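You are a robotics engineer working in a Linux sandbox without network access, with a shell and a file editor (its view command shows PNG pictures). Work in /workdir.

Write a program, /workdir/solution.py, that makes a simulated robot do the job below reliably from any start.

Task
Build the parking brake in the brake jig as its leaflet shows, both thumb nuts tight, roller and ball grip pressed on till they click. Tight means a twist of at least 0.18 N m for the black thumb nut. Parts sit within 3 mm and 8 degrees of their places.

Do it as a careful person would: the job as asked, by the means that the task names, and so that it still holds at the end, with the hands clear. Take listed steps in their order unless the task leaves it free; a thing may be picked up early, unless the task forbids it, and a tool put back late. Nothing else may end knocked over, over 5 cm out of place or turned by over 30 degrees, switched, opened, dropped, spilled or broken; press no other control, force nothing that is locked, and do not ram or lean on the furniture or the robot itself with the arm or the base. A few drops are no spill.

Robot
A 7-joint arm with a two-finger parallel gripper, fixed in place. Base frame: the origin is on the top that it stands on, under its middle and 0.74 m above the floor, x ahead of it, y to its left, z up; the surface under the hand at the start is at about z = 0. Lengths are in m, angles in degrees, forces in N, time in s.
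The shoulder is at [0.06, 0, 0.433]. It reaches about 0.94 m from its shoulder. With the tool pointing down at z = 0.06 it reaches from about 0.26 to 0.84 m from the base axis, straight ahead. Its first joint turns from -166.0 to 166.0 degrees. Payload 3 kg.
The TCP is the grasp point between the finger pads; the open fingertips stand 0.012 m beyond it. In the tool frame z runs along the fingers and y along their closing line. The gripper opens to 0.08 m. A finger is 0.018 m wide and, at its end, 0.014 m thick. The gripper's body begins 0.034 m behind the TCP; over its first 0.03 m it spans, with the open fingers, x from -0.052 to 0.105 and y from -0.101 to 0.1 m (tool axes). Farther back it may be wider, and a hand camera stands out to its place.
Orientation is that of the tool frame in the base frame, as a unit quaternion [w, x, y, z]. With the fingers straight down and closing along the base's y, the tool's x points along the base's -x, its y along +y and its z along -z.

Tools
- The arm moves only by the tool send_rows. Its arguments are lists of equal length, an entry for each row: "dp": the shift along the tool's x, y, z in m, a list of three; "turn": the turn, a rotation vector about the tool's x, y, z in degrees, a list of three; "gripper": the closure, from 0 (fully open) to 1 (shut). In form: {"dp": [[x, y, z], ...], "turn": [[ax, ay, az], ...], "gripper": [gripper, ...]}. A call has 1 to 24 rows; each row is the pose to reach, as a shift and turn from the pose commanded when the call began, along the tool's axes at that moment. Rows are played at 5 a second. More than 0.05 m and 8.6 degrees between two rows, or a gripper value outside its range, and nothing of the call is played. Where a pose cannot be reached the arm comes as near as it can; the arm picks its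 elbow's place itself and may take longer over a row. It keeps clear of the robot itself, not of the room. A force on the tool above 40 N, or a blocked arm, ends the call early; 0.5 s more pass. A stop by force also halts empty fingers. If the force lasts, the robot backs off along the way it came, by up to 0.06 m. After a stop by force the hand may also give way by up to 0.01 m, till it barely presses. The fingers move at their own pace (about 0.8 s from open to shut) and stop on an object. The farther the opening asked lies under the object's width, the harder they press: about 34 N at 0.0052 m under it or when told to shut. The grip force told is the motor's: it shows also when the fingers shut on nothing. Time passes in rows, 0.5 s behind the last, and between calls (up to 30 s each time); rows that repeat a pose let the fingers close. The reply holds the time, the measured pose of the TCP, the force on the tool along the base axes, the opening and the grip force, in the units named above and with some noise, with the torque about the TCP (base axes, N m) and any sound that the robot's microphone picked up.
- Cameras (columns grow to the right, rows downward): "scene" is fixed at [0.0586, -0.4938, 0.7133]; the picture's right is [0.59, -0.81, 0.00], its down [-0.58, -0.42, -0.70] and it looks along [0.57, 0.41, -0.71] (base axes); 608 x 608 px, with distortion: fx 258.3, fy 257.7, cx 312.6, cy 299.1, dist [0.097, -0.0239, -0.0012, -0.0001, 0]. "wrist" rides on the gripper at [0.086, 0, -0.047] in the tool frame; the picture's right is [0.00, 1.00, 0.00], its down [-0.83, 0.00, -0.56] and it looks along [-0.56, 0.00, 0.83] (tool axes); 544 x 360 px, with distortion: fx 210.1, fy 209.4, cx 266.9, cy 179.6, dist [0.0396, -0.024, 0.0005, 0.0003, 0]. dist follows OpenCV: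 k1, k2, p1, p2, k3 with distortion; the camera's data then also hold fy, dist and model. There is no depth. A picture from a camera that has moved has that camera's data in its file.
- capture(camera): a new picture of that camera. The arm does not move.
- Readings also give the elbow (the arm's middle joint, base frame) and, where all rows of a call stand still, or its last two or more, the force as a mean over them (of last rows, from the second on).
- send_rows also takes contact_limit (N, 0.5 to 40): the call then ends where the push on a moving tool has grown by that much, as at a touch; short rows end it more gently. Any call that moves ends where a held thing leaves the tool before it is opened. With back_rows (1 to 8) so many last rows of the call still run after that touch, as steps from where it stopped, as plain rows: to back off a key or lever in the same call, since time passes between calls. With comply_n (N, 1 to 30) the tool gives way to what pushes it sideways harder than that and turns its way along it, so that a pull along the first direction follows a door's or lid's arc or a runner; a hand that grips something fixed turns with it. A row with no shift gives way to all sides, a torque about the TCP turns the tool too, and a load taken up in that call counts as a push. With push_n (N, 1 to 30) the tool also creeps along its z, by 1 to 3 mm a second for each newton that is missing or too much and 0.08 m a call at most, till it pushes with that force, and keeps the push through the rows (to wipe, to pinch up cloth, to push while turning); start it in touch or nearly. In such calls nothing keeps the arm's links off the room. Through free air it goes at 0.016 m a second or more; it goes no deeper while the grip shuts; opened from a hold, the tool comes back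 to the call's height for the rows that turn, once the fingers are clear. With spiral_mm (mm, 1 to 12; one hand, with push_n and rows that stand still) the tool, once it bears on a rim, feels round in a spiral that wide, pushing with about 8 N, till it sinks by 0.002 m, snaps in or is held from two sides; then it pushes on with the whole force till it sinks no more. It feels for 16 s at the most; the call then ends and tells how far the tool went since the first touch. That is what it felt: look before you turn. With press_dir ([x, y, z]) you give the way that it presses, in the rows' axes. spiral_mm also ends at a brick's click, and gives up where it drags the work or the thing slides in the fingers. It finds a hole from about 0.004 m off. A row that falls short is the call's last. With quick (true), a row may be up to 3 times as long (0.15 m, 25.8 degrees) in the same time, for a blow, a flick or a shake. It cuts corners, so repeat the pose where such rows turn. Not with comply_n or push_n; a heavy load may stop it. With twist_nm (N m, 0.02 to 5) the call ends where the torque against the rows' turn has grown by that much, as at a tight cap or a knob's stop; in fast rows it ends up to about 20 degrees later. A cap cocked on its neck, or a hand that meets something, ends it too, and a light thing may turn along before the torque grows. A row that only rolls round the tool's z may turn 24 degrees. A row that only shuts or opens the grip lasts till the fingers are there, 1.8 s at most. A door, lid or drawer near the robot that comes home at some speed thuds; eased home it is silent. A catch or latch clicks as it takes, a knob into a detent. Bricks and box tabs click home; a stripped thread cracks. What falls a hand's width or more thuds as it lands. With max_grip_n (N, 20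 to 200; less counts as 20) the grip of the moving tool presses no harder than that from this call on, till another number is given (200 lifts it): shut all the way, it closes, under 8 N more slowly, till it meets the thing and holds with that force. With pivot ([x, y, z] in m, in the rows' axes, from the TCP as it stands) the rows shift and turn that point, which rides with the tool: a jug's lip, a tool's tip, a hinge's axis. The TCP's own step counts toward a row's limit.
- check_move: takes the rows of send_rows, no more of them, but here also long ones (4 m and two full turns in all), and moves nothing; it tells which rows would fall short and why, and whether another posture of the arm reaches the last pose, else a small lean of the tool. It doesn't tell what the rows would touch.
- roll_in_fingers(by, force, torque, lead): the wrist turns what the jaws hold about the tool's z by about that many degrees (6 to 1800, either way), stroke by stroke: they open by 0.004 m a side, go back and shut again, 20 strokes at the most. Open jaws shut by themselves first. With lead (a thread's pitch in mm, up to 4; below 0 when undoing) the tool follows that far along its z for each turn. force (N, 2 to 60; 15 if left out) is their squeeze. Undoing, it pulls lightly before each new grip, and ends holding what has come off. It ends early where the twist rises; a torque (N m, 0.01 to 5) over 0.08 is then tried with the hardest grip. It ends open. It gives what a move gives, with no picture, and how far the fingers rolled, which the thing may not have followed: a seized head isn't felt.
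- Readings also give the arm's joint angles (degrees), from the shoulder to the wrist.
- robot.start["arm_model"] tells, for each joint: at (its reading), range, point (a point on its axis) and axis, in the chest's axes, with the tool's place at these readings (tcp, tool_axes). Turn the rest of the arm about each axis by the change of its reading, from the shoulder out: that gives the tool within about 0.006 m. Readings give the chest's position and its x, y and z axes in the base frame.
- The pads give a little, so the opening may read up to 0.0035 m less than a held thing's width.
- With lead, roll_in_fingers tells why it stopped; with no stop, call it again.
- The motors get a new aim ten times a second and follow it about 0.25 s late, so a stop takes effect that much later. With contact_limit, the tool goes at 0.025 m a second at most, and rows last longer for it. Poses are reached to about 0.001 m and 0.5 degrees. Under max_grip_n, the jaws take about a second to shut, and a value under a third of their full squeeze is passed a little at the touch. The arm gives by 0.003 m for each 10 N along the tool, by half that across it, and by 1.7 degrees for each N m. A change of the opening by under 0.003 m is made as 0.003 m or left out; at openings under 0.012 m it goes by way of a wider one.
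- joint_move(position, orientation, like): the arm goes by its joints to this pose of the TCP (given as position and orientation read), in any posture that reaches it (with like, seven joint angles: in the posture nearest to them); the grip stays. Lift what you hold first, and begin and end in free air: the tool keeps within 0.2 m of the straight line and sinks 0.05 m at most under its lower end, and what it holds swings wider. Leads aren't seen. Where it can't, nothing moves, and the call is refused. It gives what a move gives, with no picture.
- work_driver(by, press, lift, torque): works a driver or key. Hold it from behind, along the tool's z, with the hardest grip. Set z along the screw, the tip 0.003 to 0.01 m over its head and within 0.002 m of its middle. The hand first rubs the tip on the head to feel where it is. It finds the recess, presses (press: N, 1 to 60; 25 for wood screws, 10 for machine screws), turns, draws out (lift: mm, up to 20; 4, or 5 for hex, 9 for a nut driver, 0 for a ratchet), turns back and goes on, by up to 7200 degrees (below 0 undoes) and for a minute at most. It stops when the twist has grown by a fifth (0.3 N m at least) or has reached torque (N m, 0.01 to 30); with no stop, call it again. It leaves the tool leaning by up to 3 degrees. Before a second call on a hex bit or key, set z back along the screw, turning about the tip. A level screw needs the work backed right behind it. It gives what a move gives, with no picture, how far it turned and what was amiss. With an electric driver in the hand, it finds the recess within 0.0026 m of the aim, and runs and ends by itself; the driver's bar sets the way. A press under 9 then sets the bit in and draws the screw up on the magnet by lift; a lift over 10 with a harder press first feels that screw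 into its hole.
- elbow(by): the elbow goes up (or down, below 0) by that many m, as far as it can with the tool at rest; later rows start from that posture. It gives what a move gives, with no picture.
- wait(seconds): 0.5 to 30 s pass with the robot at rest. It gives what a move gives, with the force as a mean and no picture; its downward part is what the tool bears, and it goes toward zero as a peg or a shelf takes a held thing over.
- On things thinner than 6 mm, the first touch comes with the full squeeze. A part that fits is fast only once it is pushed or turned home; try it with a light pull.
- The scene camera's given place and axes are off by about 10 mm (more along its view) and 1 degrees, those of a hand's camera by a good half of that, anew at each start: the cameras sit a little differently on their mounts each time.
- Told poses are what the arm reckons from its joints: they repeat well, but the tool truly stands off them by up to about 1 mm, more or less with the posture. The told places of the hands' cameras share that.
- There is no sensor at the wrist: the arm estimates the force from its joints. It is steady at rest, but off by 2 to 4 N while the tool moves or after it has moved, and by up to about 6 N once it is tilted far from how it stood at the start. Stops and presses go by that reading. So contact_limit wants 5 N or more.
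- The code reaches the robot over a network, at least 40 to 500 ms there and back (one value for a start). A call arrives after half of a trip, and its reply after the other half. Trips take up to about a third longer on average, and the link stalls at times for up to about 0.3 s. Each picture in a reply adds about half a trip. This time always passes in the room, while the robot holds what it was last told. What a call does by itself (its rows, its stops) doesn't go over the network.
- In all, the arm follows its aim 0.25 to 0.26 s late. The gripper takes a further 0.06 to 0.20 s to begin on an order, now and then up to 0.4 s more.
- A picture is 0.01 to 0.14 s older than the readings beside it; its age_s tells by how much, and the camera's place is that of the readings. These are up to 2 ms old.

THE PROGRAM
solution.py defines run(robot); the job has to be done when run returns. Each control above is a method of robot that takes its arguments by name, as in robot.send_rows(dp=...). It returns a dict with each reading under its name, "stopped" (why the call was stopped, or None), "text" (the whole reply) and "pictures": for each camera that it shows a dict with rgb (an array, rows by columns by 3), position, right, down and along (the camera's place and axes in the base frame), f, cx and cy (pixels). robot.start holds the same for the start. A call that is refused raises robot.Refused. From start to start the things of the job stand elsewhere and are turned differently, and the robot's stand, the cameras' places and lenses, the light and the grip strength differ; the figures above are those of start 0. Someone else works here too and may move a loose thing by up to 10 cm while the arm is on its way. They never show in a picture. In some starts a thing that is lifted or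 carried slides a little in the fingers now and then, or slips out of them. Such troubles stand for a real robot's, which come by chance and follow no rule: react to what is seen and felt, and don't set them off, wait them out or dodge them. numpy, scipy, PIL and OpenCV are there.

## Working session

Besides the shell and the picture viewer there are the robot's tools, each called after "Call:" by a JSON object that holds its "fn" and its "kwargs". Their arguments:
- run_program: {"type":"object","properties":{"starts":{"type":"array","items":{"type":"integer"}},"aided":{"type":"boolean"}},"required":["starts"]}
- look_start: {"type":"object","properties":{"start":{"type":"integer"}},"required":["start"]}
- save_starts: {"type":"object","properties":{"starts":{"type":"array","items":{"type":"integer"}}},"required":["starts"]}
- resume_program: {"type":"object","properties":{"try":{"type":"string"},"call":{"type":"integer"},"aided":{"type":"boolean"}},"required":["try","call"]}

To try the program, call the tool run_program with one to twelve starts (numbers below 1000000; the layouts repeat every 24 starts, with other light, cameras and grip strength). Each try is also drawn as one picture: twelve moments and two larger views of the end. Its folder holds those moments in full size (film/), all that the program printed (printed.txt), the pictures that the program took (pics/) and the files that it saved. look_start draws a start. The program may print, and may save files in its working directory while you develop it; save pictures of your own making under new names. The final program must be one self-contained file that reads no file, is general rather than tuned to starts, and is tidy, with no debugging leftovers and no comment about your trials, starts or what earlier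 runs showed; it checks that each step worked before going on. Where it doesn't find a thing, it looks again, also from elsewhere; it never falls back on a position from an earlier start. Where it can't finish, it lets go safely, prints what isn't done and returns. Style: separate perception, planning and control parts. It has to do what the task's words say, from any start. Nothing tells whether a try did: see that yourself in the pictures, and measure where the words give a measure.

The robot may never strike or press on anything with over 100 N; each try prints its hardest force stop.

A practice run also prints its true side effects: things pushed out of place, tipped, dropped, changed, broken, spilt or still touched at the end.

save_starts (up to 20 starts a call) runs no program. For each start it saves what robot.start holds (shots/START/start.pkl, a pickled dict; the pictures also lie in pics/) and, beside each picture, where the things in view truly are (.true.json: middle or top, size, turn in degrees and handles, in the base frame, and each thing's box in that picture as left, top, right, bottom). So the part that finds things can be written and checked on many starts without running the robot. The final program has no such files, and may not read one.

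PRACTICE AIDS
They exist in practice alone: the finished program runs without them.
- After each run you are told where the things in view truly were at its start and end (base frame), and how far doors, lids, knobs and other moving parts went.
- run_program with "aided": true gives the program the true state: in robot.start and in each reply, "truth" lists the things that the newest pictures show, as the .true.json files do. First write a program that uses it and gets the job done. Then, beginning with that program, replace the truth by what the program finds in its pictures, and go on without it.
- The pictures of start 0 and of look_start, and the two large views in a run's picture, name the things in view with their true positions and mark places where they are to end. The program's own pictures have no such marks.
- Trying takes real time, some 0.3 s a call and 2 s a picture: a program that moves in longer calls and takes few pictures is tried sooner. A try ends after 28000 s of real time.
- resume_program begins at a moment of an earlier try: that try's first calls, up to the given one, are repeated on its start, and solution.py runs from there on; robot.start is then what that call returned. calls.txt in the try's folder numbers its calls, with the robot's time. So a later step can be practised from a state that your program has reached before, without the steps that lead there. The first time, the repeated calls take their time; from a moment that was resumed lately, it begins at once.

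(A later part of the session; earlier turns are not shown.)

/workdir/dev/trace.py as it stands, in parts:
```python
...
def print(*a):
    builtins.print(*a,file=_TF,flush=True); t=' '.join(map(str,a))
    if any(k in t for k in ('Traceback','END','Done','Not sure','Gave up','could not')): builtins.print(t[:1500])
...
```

```bash
cd /workdir; cat > /tmp/astdiff.py <<'E'
import ast,glob,os,difflib
for f in sorted(glob.glob('src/*.py')):
    a=ast.unparse(ast.parse(open('dev/src_030/'+os.path.basename(f)).read())).splitlines()
    b=ast.unparse(ast.parse(open(f).read())).splitlines()
    d=[l for l in difflib.unified_diff(a,b,lineterm='',n=0) if not l.startswith(('---','+++','@@'))]
    if d:
        print('==',f)
        for l in d: print(l[:260])
E
python3 /tmp/astdiff.py
```

```text
== src/b2_seats.py
-        return lambda: level_pose(point_on(mount.part, stud, 0, 11), point_on(jig, *guides, 0)) @ flat_pose(0, 0, 0, yaw)
+        spin = flat_pose(0, 0, 0, yaw)
+        return lambda: level_pose(point_on(mount.part, stud, 0, 11), point_on(jig, *guides, 0)) @ spin
== src/c1_views.py
-    """One picture with its camera. camera is the told camera's pose in the tool, and mounting the true one's in that."""
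+    """One picture. camera is the told camera's pose in the tool, and mounting the true one's in that."""
-        return (self._likeness[material] if pixels is None else sample(self._likeness[material], pixels)) / np.float32(255)
+        image = self._likeness[material]
+        return (image if pixels is None else sample(image, pixels)) / np.float32(255)
== src/c2_search.py
-                self.depth[cells] = np.minimum(self.depth[cells], solid.distance(apply(inverse(frame), self.points[cells])))
+                distances = solid.distance(apply(inverse(frame), self.points[cells]))
+                self.depth[cells] = np.minimum(self.depth[cells], distances)
-            rays.append(points[order[first[:, None] + (np.outer(sizes - 1, np.linspace(0, 1, steps)) + 0.5).astype(int)]])
+            along = (np.outer(sizes - 1, np.linspace(0, 1, steps)) + 0.5).astype(int)
+            rays.append(points[order[first[:, None] + along]])
-    return np.concatenate([function(*(array[k:k + size] for array in arrays)) for k in range(0, len(arrays[0]), size)] or [[]])
+    results = [function(*(array[k:k + size] for array in arrays)) for k in range(0, len(arrays[0]), size)]
+    return np.concatenate(results or [[]])
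+        spread = (1.5 * MM,) * 3 + (min(0.2, 0.003 / self.kind.body.radius + 0.06),) * 3
-            best = max(sightings, key=lambda sighting: sighting.merit)
-            step = self.random.normal(size=6) * ((1.5 * MM,) * 3 + (min(0.2, 0.003 / self.kind.body.radius + 0.06),) * 3)
+            best, step = (max(sightings, key=lambda sighting: sighting.merit), self.random.normal(size=6) * spread)
== src/c4_checks.py
-        return max((Fit([(kind.body, start)], [view], (), slack, axes=view.tool[:3, :3] @ axes, centre=apply(view.tool, 0.003 * EZ), play=0.01 * MM) for start in starts), key=lambda fit: fit.share)
+        fits = [Fit([(kind.body, start)], [view], (), slack, axes=view.tool[:3, :3] @ axes, centre=apply(view.tool, 0.003 * EZ), play=0.01 * MM) for start in starts]
+        return max(fits, key=lambda fit: fit.share)
== src/d1_kinematics.py
-            return Rotation.from_rotvec(np.nan_to_num(angles).reshape(-1, 1) * axis).as_matrix().reshape(angles.shape + (3, 3))
+            rotations = Rotation.from_rotvec(np.nan_to_num(angles).reshape(-1, 1) * axis)
+            return rotations.as_matrix().reshape(angles.shape + (3, 3))
-        costs = np.nan_to_num(np.sum((postures - joints) ** 2, 1), nan=np.inf) / (30 * spread) + self.awkwardness(postures)
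+        costs = np.nan_to_num(np.sum((postures - joints) ** 2, 1), nan=np.inf) / (30 * spread)
+        costs += self.awkwardness(postures)
== src/d2_room.py
-            rows, columns = np.divmod(np.flatnonzero(boxed < np.maximum(room + margin, 1 * MM)[:, None]), max(x.shape[1], 1))
+            near = np.flatnonzero(boxed < np.maximum(room + margin, 1 * MM)[:, None])
+            rows, columns = np.divmod(near, max(x.shape[1], 1))
-                costs = (costs + np.minimum(kinematics.awkwardness(kinematics.solve(shifted(tools, rise * EZ), wrists)), 8)) / 2
+                risen = kinematics.solve(shifted(tools, rise * EZ), wrists)
+                costs = (costs + np.minimum(kinematics.awkwardness(risen), 8)) / 2
== src/d3_grips.py
-    x, y, z = np.moveaxis((points - tools[:, None, :3, 3]).astype(np.float32) @ tools[:, :3, :3].astype(np.float32), 2, 0)
+    local = (points - tools[:, None, :3, 3]).astype(np.float32) @ tools[:, :3, :3].astype(np.float32)
+    x, y, z = np.moveaxis(local, 2, 0)
-    """How a sort of part comes to rest on the bench, for directions all round that may point up in it as it is let go."""
+    """How a sort of part comes to rest on the bench, for each direction that may point up in it as it is let go."""
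-        steps = [0.04 * turn(EZ, angle) @ unit(tool[:3, 3] * (1, 1, 0)) for angle in (0, 45, -45, 90, -90, 135, -135, 180)]
+        outward = 0.04 * unit(tool[:3, 3] * (1, 1, 0))
+        steps = [turn(EZ, angle) @ outward for angle in (0, 45, -45, 90, -90, 135, -135, 180)]
-        top = reach.way[-1]
+        kinematics, top = (self.pilot.kinematics, reach.way[-1])
-        if joints is not None and self.pilot.kinematics.is_easy(joints) and (room.for_arm(self.pilot.kinematics, joints) > 0.015):
+        if joints is not None and kinematics.is_easy(joints) and (room.for_arm(kinematics, joints) > 0.015):
-            costs += 600 * short + (lean_of(chosen) / 15) ** 2 + (seat.fixing == 'screw') * ((joints[:, 6] + 45) / 90) ** 2
+            costs += 600 * short + (lean_of(chosen) / 15) ** 2
+            costs += (seat.fixing == 'screw') * ((joints[:, 6] + 45) / 90) ** 2
-                direct = self.seatings(Room(world.shapes([part])), part.kind, seat, grips.frames[used], grips.widths[used])
+                others = Room(world.shapes([part]))
+                direct = self.seatings(others, part.kind, seat, grips.frames[used], grips.widths[used])
-        leans, spins = (random.normal(size=(tries, 3)) * (0.45, 0.45, 0), np.outer(random.uniform(0, 2 * np.pi, tries), EZ))
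+        leans = random.normal(size=(tries, 3)) * (0.45, 0.45, 0)
+        spins = np.outer(random.uniform(0, 2 * np.pi, tries), EZ)
-        centres = apply(part.pose, random.choice(part.kind.faces[0], tries)) - np.einsum('nij,nj->ni', rotations, on_pad)
+        on_part = apply(part.pose, random.choice(part.kind.faces[0], tries))
+        centres = on_part - np.einsum('nij,nj->ni', rotations, on_pad)
-        return (tools, widths, postures, costs + here + self.set_downs(part, inverse(part.pose) @ tools, widths.max())[0] / 3)
+        onward = self.set_downs(part, inverse(part.pose) @ tools, widths.max())[0]
+        return (tools, widths, postures, costs + here + onward / 3)
== src/f1_eyes.py
-        world.jig.pose, self.mounting = calibrate(views, frame, self.mounting, (6, 6, 4, 4, 3, 3, 2, 2, 1.5, 1, 1, 1), seen_at)
+        reaches = (6, 6, 4, 4, 3, 3, 2, 2, 1.5, 1, 1, 1)
+        world.jig.pose, self.mounting = calibrate(views, frame, self.mounting, reaches, seen_at)
-            there = self.accept(part, PoseSearch(part.kind, views, self.world.shapes([part] + gone), centre).confirm(part.pose))
+            search = PoseSearch(part.kind, views, self.world.shapes([part] + gone), centre)
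+            there = self.accept(part, search.confirm(part.pose))
== src/f2_hands.py
-        distance = apart(self.arm.aim, tool)[0]
+        arm, distance = (self.arm, apart(self.arm.aim, tool)[0])
-        if not (far and self.arm.line(blend(tool, self.arm.aim, slow / distance), 4 * MM, contact_limit=self.TOUCH + 2)):
-            self.arm.line(tool, 1.5 * MM, contact_limit=self.TOUCH)
-        return apart(self.arm.tool, tool)[0]
+        if not (far and arm.line(blend(tool, arm.aim, slow / distance), 4 * MM, contact_limit=self.TOUCH + 2)):
+            arm.line(tool, 1.5 * MM, contact_limit=self.TOUCH)
+        return apart(arm.tool, tool)[0]
-        seen = Fit([(part.body, part.pose)], [view], others, (3 * MM, 3 * MM, 0.2 * MM, 0.002, 0.002, 0.05), play=0.01 * MM)
-        if seen.shown > 0.3 and (seen.share < 0.2 or np.linalg.norm(apply(seen.motion, part.centre) - part.centre) > 4 * MM):
+        slack = (3 * MM, 3 * MM, 0.2 * MM, 0.002, 0.002, 0.05)
+        seen = Fit([(part.body, part.pose)], [view], others, slack, play=0.01 * MM)
+        moved = np.linalg.norm(apply(seen.motion, part.centre) - part.centre)
+        if seen.shown > 0.3 and (seen.share < 0.2 or moved > 4 * MM):
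== src/g_job.py
-        station, where = (self.station, self.arm.tool)
+        station, jig, where = (self.station, self.world.jig, self.arm.tool)
-        self.shaken |= self.world.jig.pose is not None and np.linalg.norm((where[:3, 3] - self.world.jig.centre)[:2]) < 0.17
+        self.shaken |= jig.pose is not None and np.linalg.norm((where[:3, 3] - jig.centre)[:2]) < 0.17
```

Call:
{"fn": "run_program", "kwargs": {"starts": [312,313,314,315,316,317]}}

```text
start 312: the program ran to its end; ended at 2115 s after 1083 calls; force stops 0; side effects: none; picture: runs/031_start312/film.png
truly, at the start (base frame, m): studded brake mount middle [0.484, 0.183, 0.035], turned -57.0 degrees; flanged bronze bush middle [0.389, 0.17, 0.007], turned 21.0 degrees; white nylon collar middle [0.207, -0.09, 0.024], turned -134.0 degrees; flanged bronze bush middle [0.404, 0.047, 0.021], turned -63.0 degrees; white nylon collar middle [0.246, -0.128, 0.024], turned -134.0 degrees; long blue brake lever middle [0.621, -0.039, 0.018], turned 77.0 degrees; silver shoe arm middle [0.513, 0.039, 0.033], turned -166.0 degrees; orange toggle link middle [0.136, -0.16, 0.022], turned -134.0 degrees; grey brake cover middle [0.186, -0.209, 0.021], turned -134.0 degrees; black thumb nut middle [0.351, -0.091, 0.022], turned 147.0 degrees; black thumb nut middle [0.108, -0.291, 0.008], turned 74.0 degrees; red ball grip middle [0.405, -0.202, 0.015], turned -130.0 degrees; fluted shoe roller middle [0.328, -0.009, 0.025], turned -125.0 degrees; first brake kitting board middle [0.549, 0.099, 0.012], turned -140.0 degrees; brake leaflet middle [0.661, -0.277, 0.133], turned -137.0 degrees
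truly, at the end (base frame, m): studded brake mount middle [0.367, -0.069, 0.039], turned -136.0 degrees; long blue brake lever middle [0.407, -0.034, 0.037], turned 5.0 degrees; silver shoe arm middle [0.305, -0.055, 0.048], turned 145.0 degrees; orange toggle link middle [0.323, -0.045, 0.039], turned -164.0 degrees; grey brake cover middle [0.348, -0.05, 0.049], turned -137.0 degrees; black thumb nut middle [0.374, -0.037, 0.06], turned 96.0 degrees; black thumb nut middle [0.334, -0.075, 0.06], turned -174.0 degrees; red ball grip middle [0.469, -0.029, 0.054], turned -110.0 degrees; fluted shoe roller middle [0.275, -0.034, 0.058], turned -42.0 degrees; first brake kitting board middle [0.549, 0.099, 0.012], turned -140.0 degrees; brake leaflet middle [0.661, -0.277, 0.133], turned -137.0 degrees
Trying again: a part slipped out of the fingers.
Trying again: the grip on the bush missed.
Done: the brake is built.

start 313: the program ran to its end; ended at 2042 s after 1071 calls; force stops 0; side effects: none; picture: runs/031_start313/film.png
truly, at the start (base frame, m): studded brake mount middle [0.568, 0.365, 0.035], turned 30.0 degrees; flanged bronze bush middle [0.469, 0.202, 0.017], turned -137.0 degrees; white nylon collar middle [0.243, -0.051, 0.024], turned -135.0 degrees; flanged bronze bush middle [0.466, 0.334, 0.017], turned 12.0 degrees; white nylon collar middle [0.282, -0.09, 0.024], turned -135.0 degrees; long blue brake lever middle [0.546, 0.112, 0.018], turned -51.0 degrees; silver shoe arm middle [0.612, 0.229, 0.04], turned 50.0 degrees; orange toggle link middle [0.171, -0.12, 0.022], turned -135.0 degrees; grey brake cover middle [0.221, -0.17, 0.021], turned -135.0 degrees; black thumb nut middle [0.171, -0.255, 0.008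], turned 150.0 degrees; black thumb nut middle [0.333, -0.196, 0.018], turned -122.0 degrees; red ball grip middle [0.112, -0.266, 0.015], turned 12.0 degrees; fluted shoe roller middle [0.384, -0.011, 0.025], turned -76.0 degrees; first brake kitting board middle [0.528, 0.291, 0.012], turned -156.0 degrees
truly, at the end (base frame, m): studded brake mount middle [0.401, -0.033, 0.039], turned -135.0 degrees; long blue brake lever middle [0.443, 0.002, 0.037], turned 5.0 degrees; silver shoe arm middle [0.341, -0.02, 0.048], turned 145.0 degrees; orange toggle link middle [0.359, -0.01, 0.039], turned -163.0 degrees; grey brake cover middle [0.383, -0.014, 0.049], turned -136.0 degrees; black thumb nut middle [0.369, -0.04, 0.06], turned 148.0 degrees; black thumb nut middle [0.409, -0.001, 0.06], turned 5.0 degrees; red ball grip middle [0.504, 0.008, 0.054], turned 4.0 degrees; fluted shoe roller middle [0.31, 0.001, 0.058], turned -22.0 degrees; first brake kitting board middle [0.528, 0.291, 0.012], turned -156.0 degrees
Trying again: a part slipped out of the fingers.
Trying again: a part slipped out of the fingers.
Done: the brake is built.

start 314: the program ran to its end; ended at 2483 s after 1110 calls; force stops 0; side effects: none; picture: runs/031_start314/film.png
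truly, at the start (base frame, m): studded brake mount middle [0.264, 0.155, 0.03], turned 172.0 degrees; flanged bronze bush middle [0.524, -0.152, 0.021], turned 175.0 degrees; white nylon collar middle [0.495, -0.273, 0.024], turned -77.0 degrees; flanged bronze bush middle [0.582, -0.097, 0.021], turned 38.0 degrees; white nylon collar middle [0.548, -0.261, 0.024], turned -77.0 degrees; long blue brake lever middle [0.406, -0.103, 0.026], turned 90.0 degrees; silver shoe arm middle [0.369, 0.214, 0.04], turned 147.0 degrees; orange toggle link middle [0.516, -0.371, 0.022], turned -77.0 degrees; grey brake cover middle [0.584, -0.355, 0.021], turned -77.0 degrees; black thumb nut middle [0.488, -0.039, 0.022], turned 26.0 degrees; black thumb nut middle [0.79, -0.114, 0.008], turned -69.0 degrees; red ball grip middle [0.668, -0.259, 0.025], turned -30.0 degrees; fluted shoe roller middle [0.596, -0.283, 0.021], turned 116.0 degrees; second brake kitting board middle [0.596, -0.321, 0.012], turned -77.0 degrees; first brake kitting board middle [0.365, 0.085, 0.012], turned -38.0 degrees
truly, at the end (base frame, m): studded brake mount middle [0.529, -0.093, 0.039], turned -45.0 degrees; long blue brake lever middle [0.493, -0.053, 0.037], turned 95.0 degrees; silver shoe arm middle [0.516, -0.154, 0.048], turned -125.0 degrees; orange toggle link middle [0.506, -0.136, 0.039], turned 107.0 degrees; grey brake cover middle [0.51, -0.112, 0.049], turned -46.0 degrees; black thumb nut middle [0.496, -0.086, 0.06], turned -18.0 degrees; black thumb nut middle [0.536, -0.126, 0.06], turned -177.0 degrees; red ball grip middle [0.488, 0.009, 0.054], turned 160.0 degrees; fluted shoe roller middle [0.494, -0.185, 0.058], turned 40.0 degrees; second brake kitting board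 middle [0.596, -0.321, 0.012], turned -77.0 degrees; first brake kitting board middle [0.365, 0.085, 0.012], turned -38.0 degrees
Trying again: the grip on the bush missed.
Done: the brake is built.

start 315: the program ran to its end; ended at 2118 s after 1078 calls; force stops 0; side effects: none; picture: runs/031_start315/film.png
truly, at the start (base frame, m): studded brake mount middle [0.219, 0.279, 0.035], turned -85.0 degrees; flanged bronze bush middle [0.494, 0.191, 0.021], turned -90.0 degrees; white nylon collar middle [0.645, 0.155, 0.024], turned 5.0 degrees; flanged bronze bush middle [0.418, 0.243, 0.021], turned 18.0 degrees; white nylon collar middle [0.641, 0.21, 0.024], turned 5.0 degrees; long blue brake lever middle [0.333, 0.324, 0.022], turned 100.0 degrees; silver shoe arm middle [0.352, 0.051, 0.01], turned -178.0 degrees; orange toggle link middle [0.745, 0.162, 0.022], turned 5.0 degrees; grey brake cover middle [0.739, 0.232, 0.021], turned 5.0 degrees; black thumb nut middle [0.404, 0.423, 0.008], turned -15.0 degrees; black thumb nut middle [0.789, 0.292, 0.018], turned 92.0 degrees; red ball grip middle [0.5, 0.247, 0.029], turned 148.0 degrees; fluted shoe roller middle [0.661, 0.265, 0.021], turned 16.0 degrees; first brake kitting board middle [0.257, 0.198, 0.012], turned 7.0 degrees; brake leaflet middle [0.477, 0.586, 0.133], turned -4.0 degrees
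truly, at the end (base frame, m): studded brake mount middle [0.491, 0.258, 0.039], turned -2.0 degrees; long blue brake lever middle [0.437, 0.262, 0.037], turned 140.0 degrees; silver shoe arm middle [0.525, 0.205, 0.048], turned -80.0 degrees; orange toggle link middle [0.505, 0.211, 0.039], turned -29.0 degrees; grey brake cover middle [0.49, 0.232, 0.049], turned -3.0 degrees; black thumb nut middle [0.463, 0.24, 0.06], turned -100.0 degrees; black thumb nut middle [0.519, 0.239, 0.06], turned -122.0 degrees; red ball grip middle [0.389, 0.301, 0.054], turned -126.0 degrees; fluted shoe roller middle [0.531, 0.168, 0.058], turned -110.0 degrees; first brake kitting board middle [0.257, 0.198, 0.012], turned 7.0 degrees; brake leaflet middle [0.477, 0.586, 0.133], turned -4.0 degrees
Done: the brake is built.

start 316: the program ran to its end; ended at 2580 s after 1130 calls; force stops 0; side effects: none; picture: runs/031_start316/film.png
truly, at the start (base frame, m): studded brake mount middle [0.666, 0.244, 0.032], turned 83.0 degrees; flanged bronze bush middle [0.629, 0.141, 0.017], turned -123.0 degrees; white nylon collar middle [0.235, -0.058, 0.024], turned -135.0 degrees; flanged bronze bush middle [0.444, 0.246, 0.007], turned -9.0 degrees; white nylon collar middle [0.274, -0.097, 0.024], turned -135.0 degrees; long blue brake lever middle [0.448, -0.103, 0.012], turned -132.0 degrees; silver shoe arm middle [0.537, -0.039, 0.031], turned -65.0 degrees; orange toggle link middle [0.163, -0.127, 0.022], turned -135.0 degrees; grey brake cover middle [0.212, -0.177, 0.021], turned -135.0 degrees; black thumb nut middle [0.12, -0.212, 0.008], turned 168.0 degrees; black thumb nut middle [0.394, -0.055, 0.022], turned 78.0 degrees; red ball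 grip middle [0.288, -0.257, 0.025], turned -150.0 degrees; fluted shoe roller middle [0.388, -0.278, 0.011], turned 105.0 degrees; brake leaflet middle [0.624, -0.261, 0.133], turned -133.0 degrees; first brake kitting board middle [0.624, 0.108, 0.012], turned -143.0 degrees; second brake kitting board middle [0.247, -0.17, 0.012], turned -135.0 degrees
truly, at the end (base frame, m): studded brake mount middle [0.402, -0.034, 0.039], turned -137.0 degrees; long blue brake lever middle [0.443, 0.001, 0.037], turned 5.0 degrees; silver shoe arm middle [0.341, -0.02, 0.048], turned 146.0 degrees; orange toggle link middle [0.359, -0.011, 0.039], turned 16.0 degrees; grey brake cover middle [0.384, -0.015, 0.049], turned -137.0 degrees; black thumb nut middle [0.369, -0.04, 0.06], turned 99.0 degrees; black thumb nut middle [0.41, -0.001, 0.06], turned 99.0 degrees; red ball grip middle [0.504, 0.006, 0.054], turned 121.0 degrees; fluted shoe roller middle [0.31, 0.001, 0.058], turned -50.0 degrees; brake leaflet middle [0.624, -0.261, 0.133], turned -133.0 degrees; first brake kitting board middle [0.624, 0.108, 0.012], turned -143.0 degrees; second brake kitting board middle [0.247, -0.17, 0.012], turned -135.0 degrees
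Trying again: the ball grip has moved.
Done: the brake is built.

start 317: the program ran to its end; ended at 2896 s after 1349 calls; force stops 0; side effects: none; picture: runs/031_start317/film.png
truly, at the start (base frame, m): studded brake mount middle [0.269, 0.283, 0.033], turned 146.0 degrees; flanged bronze bush middle [0.202, -0.127, 0.021], turned 3.0 degrees; white nylon collar middle [0.144, -0.277, 0.024], turned -108.0 degrees; flanged bronze bush middle [0.3, 0.084, 0.017], turned 69.0 degrees; white nylon collar middle [0.196, -0.294, 0.024], turned -108.0 degrees; long blue brake lever middle [0.415, 0.012, 0.012], turned -162.0 degrees; silver shoe arm middle [0.259, -0.095, 0.037], turned 65.0 degrees; orange toggle link middle [0.111, -0.372, 0.022], turned -108.0 degrees; grey brake cover middle [0.178, -0.393, 0.021], turned -108.0 degrees; black thumb nut middle [0.393, -0.466, 0.008], turned -35.0 degrees; black thumb nut middle [0.441, -0.331, 0.008], turned -80.0 degrees; red ball grip middle [0.237, -0.357, 0.025], turned 137.0 degrees; fluted shoe roller middle [0.421, -0.093, 0.011], turned -115.0 degrees; second brake kitting board middle [0.206, -0.371, 0.012], turned -108.0 degrees; brake leaflet middle [0.64, -0.126, 0.133], turned -84.0 degrees
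truly, at the end (base frame, m): studded brake mount middle [0.308, -0.14, 0.039], turned -92.0 degrees; long blue brake lever middle [0.313, -0.086, 0.037], turned 50.0 degrees; silver shoe arm middle [0.255, -0.173, 0.048], turned -170.0 degrees; orange toggle link middle [0.261, -0.154, 0.039], turned -119.0 degrees; grey brake cover middle [0.282, -0.139, 0.049], turned -93.0 degrees; black thumb nut middle [0.289, -0.167, 0.06], turned 30.0 degrees; black thumb nut middle [0.291, -0.111, 0.06], turned -103.0 degrees; red ball grip middle [0.352, -0.039, 0.054], turned 46.0 degrees; fluted shoe roller middle [0.218, -0.18, 0.058], turned -69.0 degrees; second brake kitting board middle [0.206, -0.371, 0.012], turned -108.0 degrees; brake leaflet middle [0.64, -0.126, 0.133], turned -84.0 degrees
Trying again: a part slipped out of the fingers.
Trying again: a part slipped out of the fingers.
Trying again: a part slipped out of the fingers.
Done: the brake is built.
```

```bash
cd /workdir; for s in 312 313 314 315 316 317; do echo == $s; ls runs/031_start$s; cat runs/031_start$s/printed.txt | tail -8; done; tail -30 runs/031_start312/calls.txt | cut -c1-200
```

```text
== 312
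calls.txt
film
film.png
pics
printed.txt
solution.py
Trying again: a part slipped out of the fingers.
Trying again: the grip on the bush missed.
Done: the brake is built.
== 313
calls.txt
film
film.png
pics
printed.txt
solution.py
Trying again: a part slipped out of the fingers.
Trying again: a part slipped out of the fingers.
Done: the brake is built.
== 314
calls.txt
film
film.png
pics
printed.txt
solution.py
Trying again: the grip on the bush missed.
Done: the brake is built.
== 315
calls.txt
film
film.png
pics
printed.txt
solution.py
Done: the brake is built.
== 316
calls.txt
film
film.png
pics
printed.txt
solution.py
Trying again: the ball grip has moved.
Done: the brake is built.
== 317
calls.txt
film
film.png
pics
printed.txt
solution.py
Trying again: a part slipped out of the fingers.
Trying again: a part slipped out of the fingers.
Trying again: a part slipped out of the fingers.
Done: the brake is built.
1054 2068.9 s send_rows
1055 2072.4 s send_rows
1056 2073.8 s wait
1057 2073.9 s capture
1058 2076.5 s joint_move
1059 2077.6 s wait
1060 2077.8 s capture
1061 2080.5 s send_rows
1062 2081.7 s wait
1063 2081.8 s capture
1064 2083.2 s send_rows
1065 2086.7 s send_rows
1066 2089.1 s send_rows
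1067 2090.1 s send_rows
1068 2092.6 s send_rows
1069 2093.7 s wait
1070 2093.9 s capture
1071 2098.8 s joint_move
1072 2099.9 s wait
1073 2100.0 s capture
1074 2101.4 s joint_move
1075 2102.6 s wait
1076 2102.7 s capture
1077 2104.7 s joint_move
1078 2105.9 s wait
1079 2106.1 s capture
1080 2108.5 s joint_move
1081 2109.7 s wait
1082 2109.8 s capture
1083 2114.6 s joint_move
```

View /workdir/runs/031_start317/film.png

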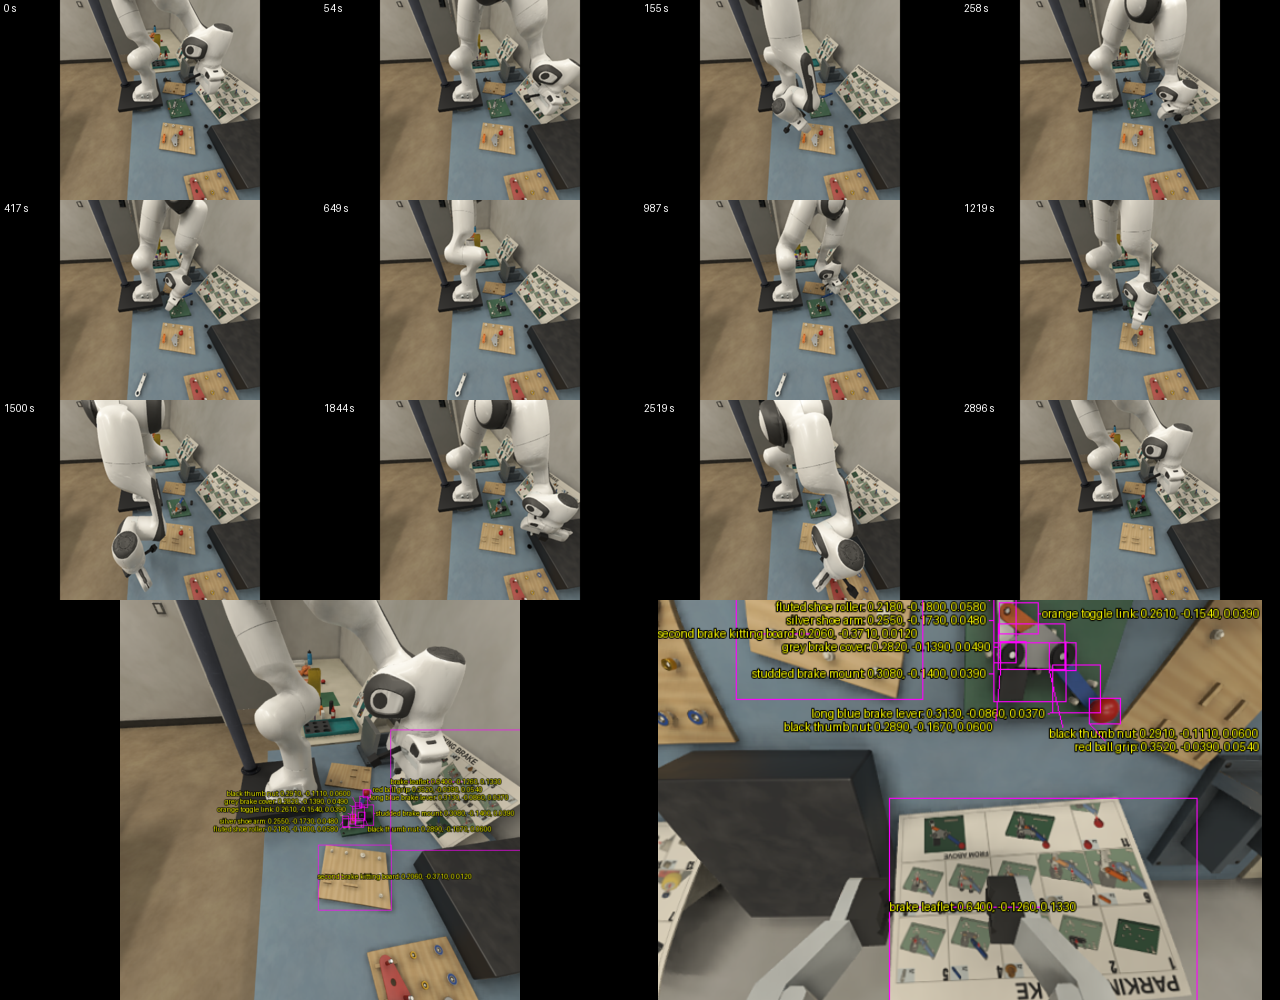

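Call:
{"fn": "run_program", "kwargs": {"starts": [318,319,320,321,322,323]}}

```text
start 318: the program ran to its end; ended at 2418 s after 1044 calls; force stops 0; side effects: none; picture: runs/032_start318/film.png
truly, at the start (base frame, m): studded brake mount middle [0.242, 0.087, 0.025], turned -35.0 degrees; flanged bronze bush middle [0.307, 0.378, 0.007], turned 66.0 degrees; white nylon collar middle [0.546, 0.205, 0.024], turned 0.0 degrees; flanged bronze bush middle [0.445, 0.241, 0.021], turned -39.0 degrees; white nylon collar middle [0.546, 0.26, 0.024], turned 0.0 degrees; long blue brake lever middle [0.112, 0.359, 0.026], turned 76.0 degrees; silver shoe arm middle [0.276, 0.453, 0.023], turned -16.0 degrees; orange toggle link middle [0.646, 0.203, 0.022], turned 0.0 degrees; grey brake cover middle [0.646, 0.273, 0.021], turned 0.0 degrees; black thumb nut middle [0.772, 0.344, 0.008], turned 29.0 degrees; black thumb nut middle [0.399, 0.409, 0.008], turned 38.0 degrees; red ball grip middle [0.456, 0.457, 0.015], turned -69.0 degrees; fluted shoe roller middle [0.351, 0.306, 0.025], turned -129.0 degrees; first brake kitting board middle [0.195, 0.295, 0.012], turned 0.0 degrees; brake leaflet middle [0.344, 0.634, 0.133], turned -7.0 degrees
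truly, at the end (base frame, m): studded brake mount middle [0.441, 0.308, 0.039], turned -1.0 degrees; long blue brake lever middle [0.387, 0.311, 0.037], turned 140.0 degrees; silver shoe arm middle [0.474, 0.255, 0.048], turned -81.0 degrees; orange toggle link middle [0.455, 0.261, 0.039], turned -29.0 degrees; grey brake cover middle [0.441, 0.281, 0.049], turned -1.0 degrees; black thumb nut middle [0.468, 0.289, 0.06], turned 78.0 degrees; black thumb nut middle [0.412, 0.29, 0.06], turned 97.0 degrees; red ball grip middle [0.34, 0.351, 0.054], turned -85.0 degrees; fluted shoe roller middle [0.48, 0.218, 0.058], turned -2.0 degrees; first brake kitting board middle [0.195, 0.295, 0.012], turned 0.0 degrees; brake leaflet middle [0.344, 0.634, 0.133], turned -7.0 degrees
Trying again: a part slipped out of the fingers.
Done: the brake is built.

start 319: the program ran to its end; ended at 2464 s after 1091 calls; force stops 0; side effects: none; picture: runs/032_start319/film.png
truly, at the start (base frame, m): studded brake mount middle [0.097, 0.372, 0.025], turned -25.0 degrees; flanged bronze bush middle [0.417, 0.57, 0.007], turned 111.0 degrees; white nylon collar middle [0.197, 0.147, 0.024], turned -88.0 degrees; flanged bronze bush middle [0.453, 0.484, 0.007], turned -109.0 degrees; white nylon collar middle [0.252, 0.149, 0.024], turned -88.0 degrees; long blue brake lever middle [0.336, 0.545, 0.03], turned 70.0 degrees; silver shoe arm middle [0.268, 0.375, 0.037], turned -59.0 degrees; orange toggle link middle [0.199, 0.047, 0.022], turned -88.0 degrees; grey brake cover middle [0.269, 0.05, 0.021], turned -88.0 degrees; black thumb nut middle [0.328, -0.029, 0.013], turned -175.0 degrees; black thumb nut middle [0.482, 0.377, 0.008],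 turned -177.0 degrees; red ball grip middle [0.309, -0.093, 0.015], turned 21.0 degrees; fluted shoe roller middle [0.326, 0.239, 0.025], turned 105.0 degrees; first brake kitting board middle [0.29, 0.515, 0.012], turned -88.0 degrees; brake leaflet middle [0.617, 0.318, 0.133], turned -92.0 degrees; second brake kitting board middle [0.288, 0.081, 0.012], turned -88.0 degrees
truly, at the end (base frame, m): studded brake mount middle [0.308, 0.26, 0.039], turned -91.0 degrees; long blue brake lever middle [0.313, 0.314, 0.037], turned 49.0 degrees; silver shoe arm middle [0.255, 0.227, 0.048], turned -170.0 degrees; orange toggle link middle [0.261, 0.247, 0.039], turned 61.0 degrees; grey brake cover middle [0.281, 0.261, 0.049], turned -91.0 degrees; black thumb nut middle [0.289, 0.233, 0.06], turned 153.0 degrees; black thumb nut middle [0.291, 0.289, 0.06], turned -135.0 degrees; red ball grip middle [0.353, 0.361, 0.054], turned -106.0 degrees; fluted shoe roller middle [0.218, 0.22, 0.058], turned 115.0 degrees; first brake kitting board middle [0.29, 0.515, 0.012], turned -88.0 degrees; brake leaflet middle [0.617, 0.318, 0.133], turned -92.0 degrees; second brake kitting board middle [0.288, 0.081, 0.012], turned -88.0 degrees
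Trying again: the grip on the thumb nut missed.
Done: the brake is built.

start 320: the program ran to its end; ended at 2340 s after 1029 calls; force stops 0; side effects: none; picture: runs/032_start320/film.png
truly, at the start (base frame, m): studded brake mount middle [0.482, 0.299, 0.025], turned -145.0 degrees; flanged bronze bush middle [0.35, 0.215, 0.007], turned -137.0 degrees; white nylon collar middle [0.67, -0.054, 0.024], turned 12.0 degrees; flanged bronze bush middle [0.318, 0.01, 0.007], turned -59.0 degrees; white nylon collar middle [0.658, 0.0, 0.024], turned 12.0 degrees; long blue brake lever middle [0.249, 0.327, 0.012], turned -164.0 degrees; silver shoe arm middle [0.358, 0.084, 0.036], turned 50.0 degrees; orange toggle link middle [0.768, -0.036, 0.022], turned 12.0 degrees; grey brake cover middle [0.753, 0.033, 0.021], turned 12.0 degrees; black thumb nut middle [0.48, 0.134, 0.022], turned 7.0 degrees; black thumb nut middle [0.579, 0.263, 0.008], turned 15.0 degrees; red ball grip middle [0.836, 0.103, 0.017], turned 163.0 degrees; fluted shoe roller middle [0.411, 0.154, 0.025], turned 172.0 degrees
truly, at the end (base frame, m): studded brake mount middle [0.491, 0.158, 0.039], turned -2.0 degrees; white nylon collar middle [0.463, 0.141, 0.041], turned 58.0 degrees; long blue brake lever middle [0.437, 0.162, 0.037], turned 140.0 degrees; silver shoe arm middle [0.524, 0.105, 0.048], turned -81.0 degrees; orange toggle link middle [0.505, 0.111, 0.039], turned -30.0 degrees; grey brake cover middle [0.491, 0.131, 0.049], turned -2.0 degrees; black thumb nut middle [0.462, 0.141, 0.06], turned -21.0 degrees; black thumb nut middle [0.518, 0.139, 0.06], turned -64.0 degrees; red ball grip middle [0.39, 0.202, 0.054], turned -94.0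 degrees; fluted shoe roller middle [0.53, 0.068, 0.058], turned 21.0 degrees
Done: the brake is built.

start 321: the program ran to its end; ended at 2724 s after 1384 calls; force stops 0; side effects: none; picture: runs/032_start321/film.png
truly, at the start (base frame, m): studded brake mount middle [0.092, 0.51, 0.025], turned 18.0 degrees; flanged bronze bush middle [0.366, 0.477, 0.017], turned -107.0 degrees; white nylon collar middle [0.172, 0.064, 0.024], turned -82.0 degrees; flanged bronze bush middle [0.25, 0.259, 0.021], turned 74.0 degrees; white nylon collar middle [0.226, 0.072, 0.024], turned -82.0 degrees; long blue brake lever middle [0.46, 0.504, 0.017], turned -57.0 degrees; silver shoe arm middle [0.299, 0.358, 0.037], turned 108.0 degrees; orange toggle link middle [0.184, -0.036, 0.022], turned -82.0 degrees; grey brake cover middle [0.254, -0.026, 0.021], turned -82.0 degrees; black thumb nut middle [0.451, 0.265, 0.008], turned 51.0 degrees; black thumb nut middle [0.321, 0.233, 0.022], turned -178.0 degrees; red ball grip middle [0.313, 0.099, 0.025], turned -76.0 degrees; fluted shoe roller middle [0.123, 0.312, 0.011], turned 15.0 degrees; brake leaflet middle [0.648, 0.334, 0.133], turned -85.0 degrees; second brake kitting board middle [0.269, 0.007, 0.012], turned -82.0 degrees
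truly, at the end (base frame, m): studded brake mount middle [0.307, 0.26, 0.039], turned -90.0 degrees; long blue brake lever middle [0.311, 0.314, 0.037], turned 50.0 degrees; silver shoe arm middle [0.255, 0.226, 0.048], turned -171.0 degrees; orange toggle link middle [0.261, 0.246, 0.039], turned 61.0 degrees; grey brake cover middle [0.281, 0.26, 0.049], turned -91.0 degrees; black thumb nut middle [0.29, 0.288, 0.06], turned -41.0 degrees; black thumb nut middle [0.289, 0.232, 0.06], turned 90.0 degrees; red ball grip middle [0.351, 0.361, 0.054], turned 81.0 degrees; fluted shoe roller middle [0.218, 0.22, 0.058], turned -97.0 degrees; brake leaflet middle [0.648, 0.334, 0.133], turned -85.0 degrees; second brake kitting board middle [0.269, 0.007, 0.012], turned -82.0 degrees
Trying again: the grip on the thumb nut missed.
Trying again: a part slipped out of the fingers.
Trying again: a part slipped out of the fingers.
Trying again: a part slipped out of the fingers.
Done: the brake is built.

start 322: the program ran to its end; ended at 2719 s after 1281 calls; force stops 0; side effects: none; picture: runs/032_start322/film.png
truly, at the start (base frame, m): studded brake mount middle [0.44, 0.321, 0.031], turned -36.0 degrees; flanged bronze bush middle [0.398, -0.023, 0.021], turned 102.0 degrees; white nylon collar middle [0.185, -0.08, 0.024], turned -129.0 degrees; flanged bronze bush middle [0.445, -0.174, 0.007], turned -48.0 degrees; white nylon collar middle [0.227, -0.115, 0.024], turned -129.0 degrees; long blue brake lever middle [0.523, 0.12, 0.022], turned -42.0 degrees; silver shoe arm middle [0.381, 0.112, 0.027], turned -49.0 degrees; orange toggle link middle [0.12, -0.157, 0.022], turned -129.0 degrees; grey brake cover middle [0.175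, -0.201, 0.021], turned -129.0 degrees; black thumb nut middle [0.287, 0.075, 0.008], turned -59.0 degrees; black thumb nut middle [0.348, -0.007, 0.022], turned -113.0 degrees; red ball grip middle [0.189, -0.343, 0.015], turned -61.0 degrees; fluted shoe roller middle [0.501, -0.165, 0.011], turned -67.0 degrees; brake leaflet middle [0.636, -0.281, 0.133], turned -141.0 degrees; second brake kitting board middle [0.209, -0.19, 0.012], turned -129.0 degrees
truly, at the end (base frame, m): studded brake mount middle [0.367, -0.069, 0.039], turned -137.0 degrees; long blue brake lever middle [0.408, -0.033, 0.037], turned 6.0 degrees; silver shoe arm middle [0.306, -0.055, 0.048], turned 146.0 degrees; orange toggle link middle [0.324, -0.046, 0.039], turned 15.0 degrees; grey brake cover middle [0.349, -0.049, 0.049], turned -138.0 degrees; black thumb nut middle [0.334, -0.075, 0.06], turned -24.0 degrees; black thumb nut middle [0.375, -0.037, 0.06], turned 138.0 degrees; red ball grip middle [0.47, -0.027, 0.054], turned -56.0 degrees; fluted shoe roller middle [0.275, -0.034, 0.058], turned -35.0 degrees; brake leaflet middle [0.636, -0.281, 0.133], turned -141.0 degrees; second brake kitting board middle [0.209, -0.19, 0.012], turned -129.0 degrees
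Trying again: the grip on the thumb nut missed.
Done: the brake is built.

start 323: the program ran to its end; ended at 2311 s after 1073 calls; force stops 0; side effects: none; picture: runs/032_start323/film.png
truly, at the start (base frame, m): studded brake mount middle [0.446, 0.342, 0.025], turned 155.0 degrees; flanged bronze bush middle [0.487, 0.169, 0.021], turned 144.0 degrees; white nylon collar middle [0.575, 0.107, 0.024], turned 0.0 degrees; flanged bronze bush middle [0.377, 0.165, 0.021], turned -80.0 degrees; white nylon collar middle [0.575, 0.162, 0.024], turned 0.0 degrees; long blue brake lever middle [0.211, 0.38, 0.012], turned 120.0 degrees; silver shoe arm middle [0.344, 0.08, 0.033], turned 106.0 degrees; orange toggle link middle [0.675, 0.105, 0.022], turned 0.0 degrees; grey brake cover middle [0.675, 0.175, 0.021], turned 0.0 degrees; black thumb nut middle [0.763, 0.174, 0.008], turned 2.0 degrees; black thumb nut middle [0.671, 0.291, 0.018], turned 119.0 degrees; red ball grip middle [0.62, 0.366, 0.017], turned -167.0 degrees; fluted shoe roller middle [0.451, 0.233, 0.025], turned 12.0 degrees; brake leaflet middle [0.42, 0.574, 0.133], turned 0.0 degrees; first brake kitting board middle [0.195, 0.195, 0.012], turned 0.0 degrees; second brake kitting board middle [0.645, 0.195, 0.012], turned 0.0 degrees
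truly, at the end (base frame, m): studded brake mount middle [0.441, 0.208, 0.039], turned -2.0 degrees; long blue brake lever middle [0.387, 0.212, 0.037], turned 141.0 degrees; silver shoe arm middle [0.474, 0.155, 0.048], turned -81.0 degrees; orange toggle link middle [0.455, 0.162, 0.039], turned 150.0 degrees; grey brake cover middle [0.44, 0.181, 0.049], turned -2.0 degrees; black thumb nut middle [0.469, 0.189, 0.06], turned 51.0 degrees; black thumb nut middle [0.413, 0.191, 0.06], turned 30.0 degrees; red ball grip middle [0.34, 0.251, 0.054], turned -123.0 degrees; fluted shoe roller middle [0.48, 0.118, 0.058], turned 0.0 degrees; brake leaflet middle [0.42, 0.574, 0.133], turned 0.0 degrees; first brake kitting board middle [0.195, 0.195, 0.012], turned 0.0 degrees; second brake kitting board middle [0.645, 0.195, 0.012], turned 0.0 degrees
Done: the brake is built.
```

```bash
cd /workdir; cmp solution.py runs/032_start323/solution.py && echo same; cat src/f2_hands.py
```

```text
same


# ======================================================================================================================
# Control: handling parts
# ======================================================================================================================

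class Handler:
    """Takes parts, and puts them aside or on their seats."""
    TOUCH, FIRM, PRESSES, HOVER = 7, 12, (18, 25, 33), 3 * MM
    PITCH, STROKE, BEARING, SNUG, TWISTS = 1.25 * MM, 120, 1.2 * MM, 0.25, (0.3, 0.3, 0.27, 0.24, 0.22)
    PECKS = np.array([(0, 0), (1.1, 0), (-1.1, 0), (0, 1), (0, -1), (2.2, 0), (-2.2, 0), (1.2, 1.2), (-1.2, -1.2),
                      (1.2, -1.2), (-1.2, 1.2)]) * MM

    def __init__(self, station):
        self.station, self.arm, self.world = station, station.arm, station.world
        self.planner = Planner(station.pilot)
        self.width, self.askew = 0.0, False

    def holds_as_planned(self):
        return -4.5 * MM < self.arm.gap - self.width < 4 * MM

    def holds(self):
        """Whether the part is still in the fingers. If they have closed on another bit of it, it counts as askew."""
        if self.arm.gap > 2 * MM and not self.holds_as_planned():
            self.width, self.askew = self.arm.gap, True
        return self.arm.gap > 2 * MM

    def feel_to(self, tool, slow=0.015):
        """Moves the tool there, the last stretch slowly, unless it touches something; tells how far it stayed off."""
        arm, distance = self.arm, apart(self.arm.aim, tool)[0]
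        far = distance > slow + 3 * MM
        if not (far and arm.line(blend(tool, arm.aim, slow / distance), 4 * MM, contact_limit=self.TOUCH + 2)):
            arm.line(tool, 1.5 * MM, contact_limit=self.TOUCH)
        return apart(arm.tool, tool)[0]

    def go_in(self, way, tool):
        """Goes back along a way out, to the tool pose; tells how far it stayed off."""
        for stop in way[::-1]:
            if apart(self.arm.aim, stop)[0] > 5 * MM and self.arm.line(stop, 4 * MM, contact_limit=self.TOUCH + 2):
                return apart(self.arm.tool, tool)[0]
        return self.feel_to(tool)

    def go_out(self, way):
        for stop in way:
            if self.arm.line(stop, 4 * MM, contact_limit=20):
                raise Trouble('the hand caught on something')

    def sight(self, part):
        """The motion from where a part was seen to where the arm has to reach for it."""
        view, others = self.station.view(), self.world.shapes([part])
        slack = 3 * MM, 3 * MM, 0.2 * MM, 0.002, 0.002, 0.05
        seen = Fit([(part.body, part.pose)], [view], others, slack, play=0.01 * MM)
        moved = np.linalg.norm(apply(seen.motion, part.centre) - part.centre)
        if seen.shown > 0.3 and (seen.share < 0.2 or moved > 4 * MM):
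            raise Trouble(f'the {part.name} has moved')
        part.pose = seen.pose
        return seen.motion, self.arm.tool[:3, 3] - view.tool[:3, 3]

    def take(self, part, seat=None):
        """Picks a loose part up, in a grip that suits its seat if there is one."""
        station, arm = self.station, self.arm
        tilted = part.kind.round and angle_between(part.pose[:3, 2], EZ) > 0.5
        plan = self.planner.taking(self.world, part, None if tilted else seat, arm.joints)
        if plan is None:
            raise Trouble(f'the hand has no room to take the {part.name}')
        reach, self.width = plan.reach, plan.width
        self.planner.failures.append(reach.tool)
        held_at = inverse(reach.tool) @ part.pose
        arm.set_gap(reach.gap)
        if not station.go(reach.joints):
            raise Trouble(f'there is no free way to the {part.name}')
        motion, offset = self.sight(part)
        tool, way, way_out = (shifted(motion @ np.array(tools), offset)
                              for tools in (reach.tool, reach.way, plan.way_out))
        if self.go_in(way, tool) > 2.5 * MM:
            self.go_out(way)
            raise Trouble(f'the fingers met something beside the {part.name}')
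        if arm.reading['stopped']:
            arm.rows([shifted(arm.aim, 0.8 * MM * EZ)])
        arm.set_gap(0)
        if plan.pinch:
            self.width = np.clip(arm.gap, max(self.width - 8 * MM, 6 * MM), self.width)
        if not self.holds_as_planned():
            arm.set_gap(reach.gap)
            self.go_out(way)
            raise Trouble(f'the grip on the {part.name} missed')
        station.held, self.askew = part, tilted or plan.pinch
        station.held_at = shifted(held_at, apply(inverse(arm.tool), tool[:3, 3]) * (1, 0, 1))
        self.go_out(way_out)
        self.see_held(station.view())
        self.planner.failures.pop()

    def see_held(self, view):
        """Finds how the part lies in the fingers now; gives its pose."""
        station = self.station
        if not self.holds():
            raise Trouble(f'the {station.held.name} slipped out of the fingers')
        seen, swung = seen_in_hand(station.held.kind, view, station.held_at)
        station.held_at = inverse(view.tool) @ seen.pose
        self.askew |= swung
        return seen.pose

    def let_go(self, reach):
        station, part = self.station, self.station.held
        self.arm.ease()
        part.pose = self.arm.tool @ station.held_at
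        self.arm.set_gap(max(self.width + self.planner.LET_GO, self.arm.gap))
        station.held = None
        self.leave(reach)

    def leave(self, reach):
        self.go_out(shifted(reach.way, self.arm.aim[:3, 3] - reach.tool[:3, 3]))

    def put_aside(self):
        """Puts the held part down on the bare bench, as nearly upright as can be."""
        station, part = self.station, self.station.held
        reach = self.planner.parking(station.room(), part, station.held_at, self.width, station.spots, self.arm.joints)
        if reach is None or not station.go(reach.joints):
            raise Trouble(f'there is no place to put the {part.name} down')
        before = station.held_at
        self.see_held(station.view())
        sag = np.subtract(*(apply(reach.tool @ held_at, part.body.corners)[:, 2].min()
                            for held_at in (before, station.held_at)))
        if self.go_in(reach.way, shifted(reach.tool, (sag - 2 * MM) * EZ)) > 8 * MM + self.askew * part.body.radius:
            self.go_out(reach.way)
            station.spots = station.spots[np.linalg.norm((station.spots - reach.tool[:3, 3])[:, :2], axis=1) > 0.06]
            raise Trouble(f'something lies where the {part.name} was to be put down')
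        self.let_go(reach)

    def give_up(self):
        """Lowers whatever the fingers hold onto what is under it, lets go and rises."""
        arm = self.arm
        if self.station.held:
            arm.line(shifted(arm.aim, -arm.aim[2, 3] * EZ), 4 * MM, contact_limit=self.TOUCH)
            arm.set_gap(arm.gap + self.planner.LET_GO)
            self.station.held.pose, self.station.held = arm.tool @ self.station.held_at, None
        arm.line(shifted(arm.aim, 0.08 * EZ), 4 * MM, contact_limit=20)

    def line_up(self, seat):
        """Brings the held part just over its pins, by eye. Gives the tool's pose for the part to be seated, or None if
        the part sits askew in the fingers."""
        station, part = self.station, self.station.held
        for _ in range(4):
            view = station.view()
            held = self.see_held(view)
            if self.askew:
                return None
            goal = part.kind.likeness_near(station.follow([view], [(part.body, held)]) @ seat.pose, held)
            seated = shifted(goal @ inverse(station.held_at), self.arm.tool[:3, 3] - view.tool[:3, 3])
            hover = shifted(seated, (seat.entry + self.HOVER) * EZ)
            distance, angle = apart(self.arm.aim, hover)
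            if distance < 2 * MM and angle < 1:
                break
            self.arm.line(hover, 2 * MM, contact_limit=self.TOUCH)
        return seated

    def slide_on(self, seated, enough):
        """Lowers the held part till the tool is nearly there. Where it lands on a pin or a rim, it lifts and tries
        close by."""
        arm, along = self.arm, unit(seated[:3, 0] * (1, 1, 0))
        level, goals, limit = np.inf, [seated], self.TOUCH
        while goals:
            goal, lifted = goals.pop(0), shifted(arm.aim, 2 * MM * EZ * (level < np.inf))
            arm.rows([lifted, shifted(goal, (lifted[2, 3] - goal[2, 3]) * EZ)])
            arm.line(shifted(goal, -2 * MM * EZ), 1.5 * MM, contact_limit=limit)
            left, limit = arm.tool[2, 3] - seated[2, 3], self.FIRM
            if left < enough:
                return True
            if left < level - 3 * MM:
                level, goals = left, [shifted(goal, x * along + y * np.cross(EZ, along)) for x, y in self.PECKS]
        return False

    def press_on(self, seated, clicks):
        """Presses the held part home, harder and harder; tells whether it clicked."""
        for limit in self.PRESSES:
            if self.arm.clicks == clicks:
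                self.arm.line(shifted(seated, -14 * MM * EZ), 1 * MM, contact_limit=limit)
        return self.arm.clicks > clicks

    def stroke(self, seated, sense, **options):
        """Turns a nut on (sense 1) or off (-1) by one stroke and grips it anew. The hand bears down on it meanwhile,
        which keeps the brake in the jig. Tells how far it turned, and whether the twist stopped it."""
        arm, start = self.arm, self.arm.aim

        def along_thread(angle, turned):
            height = max(start[2, 3] - sense * turned / 360 * self.PITCH, seated[2, 3] - 0.5 * MM)
            return pose((*start[:2, 3], height), seated[:3, :3] @ turn(EZ, sense * angle))

        arm.line(shifted(along_thread(self.STROKE / 2, self.STROKE), -self.BEARING * EZ), swing=8, **options)
        turned, held_up = apart(start, arm.aim)[1], 'torque' in (arm.reading['stopped'] or '')
        arm.set_gap(self.width + self.planner.OPEN)
        arm.line(along_thread(-self.STROKE / 2, turned), swing=8)
        arm.set_gap(0)
        if not self.holds_as_planned():
            raise Trouble('the nut left the fingers')
        return turned, held_up

    def run_down(self, seated, least, most):
        """Turns a nut on till several strokes running are held up early; tells how far it turned."""
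        turned, stops = 0, 0
        while stops < (3 if turned > least else 5) and turned < most:
            angle, held_up = self.stroke(seated, 1, twist_nm=self.SNUG)
            turned, stops = turned + max(angle, 10), (stops + 1 if held_up and angle < 45 else 0)
        return turned

    def tighten(self):
        """Tells whether the nut took a twist that is well over the least asked for."""
        arm, place = self.arm, self.arm.aim[:3, 3]
        for torque in self.TWISTS:
            arm.line(pose(place, arm.aim[:3, :3]))
            if 'twist' in (arm.roll(by=150, torque=torque, force=60) or ''):
                return True
        return False

    def screw_on(self, seated):
        """Screws the nut on and tightens it; where that fails, it is screwed off again. Tells whether it is tight."""
        self.arm.ease()
        thread = (self.arm.tool[2, 3] - seated[2, 3]) / self.PITCH * 360
        turned = self.run_down(seated, 0.7 * thread, thread + 900)
        if turned > 0.7 * thread and self.tighten():
            return True
        self.arm.set_gap(0)
        for _ in range(int(min(turned, thread) / self.STROKE) + 4):
            self.stroke(seated, -1)
        return False

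    def put_on(self, seat):
        """Puts the held part on its seat and fixes it there; tells whether the grip allowed that."""
        station, arm, part = self.station, self.arm, self.station.held
        if self.askew:
            return False
        reach, short = self.planner.seating(station.room(), part, seat, station.held_at, self.width)
        if reach is None or not station.go(reach.joints):
            return False
        seated, clicks = self.line_up(seat), arm.clicks
        if seated is None:
            return False
        if not (self.slide_on(shifted(seated, short * EZ), seat.stand_off)
                and (seat.fixing != 'screw' or self.screw_on(seated))
                and (seat.fixing != 'press' or self.press_on(seated, clicks))):
            self.askew = True
            self.go_out([shifted(arm.aim, (reach.way[-1][2, 3] - arm.aim[2, 3]) * EZ)])
            raise Trouble(f'the {part.name} did not go onto its seat')
        self.let_go(reach)
        return True
```

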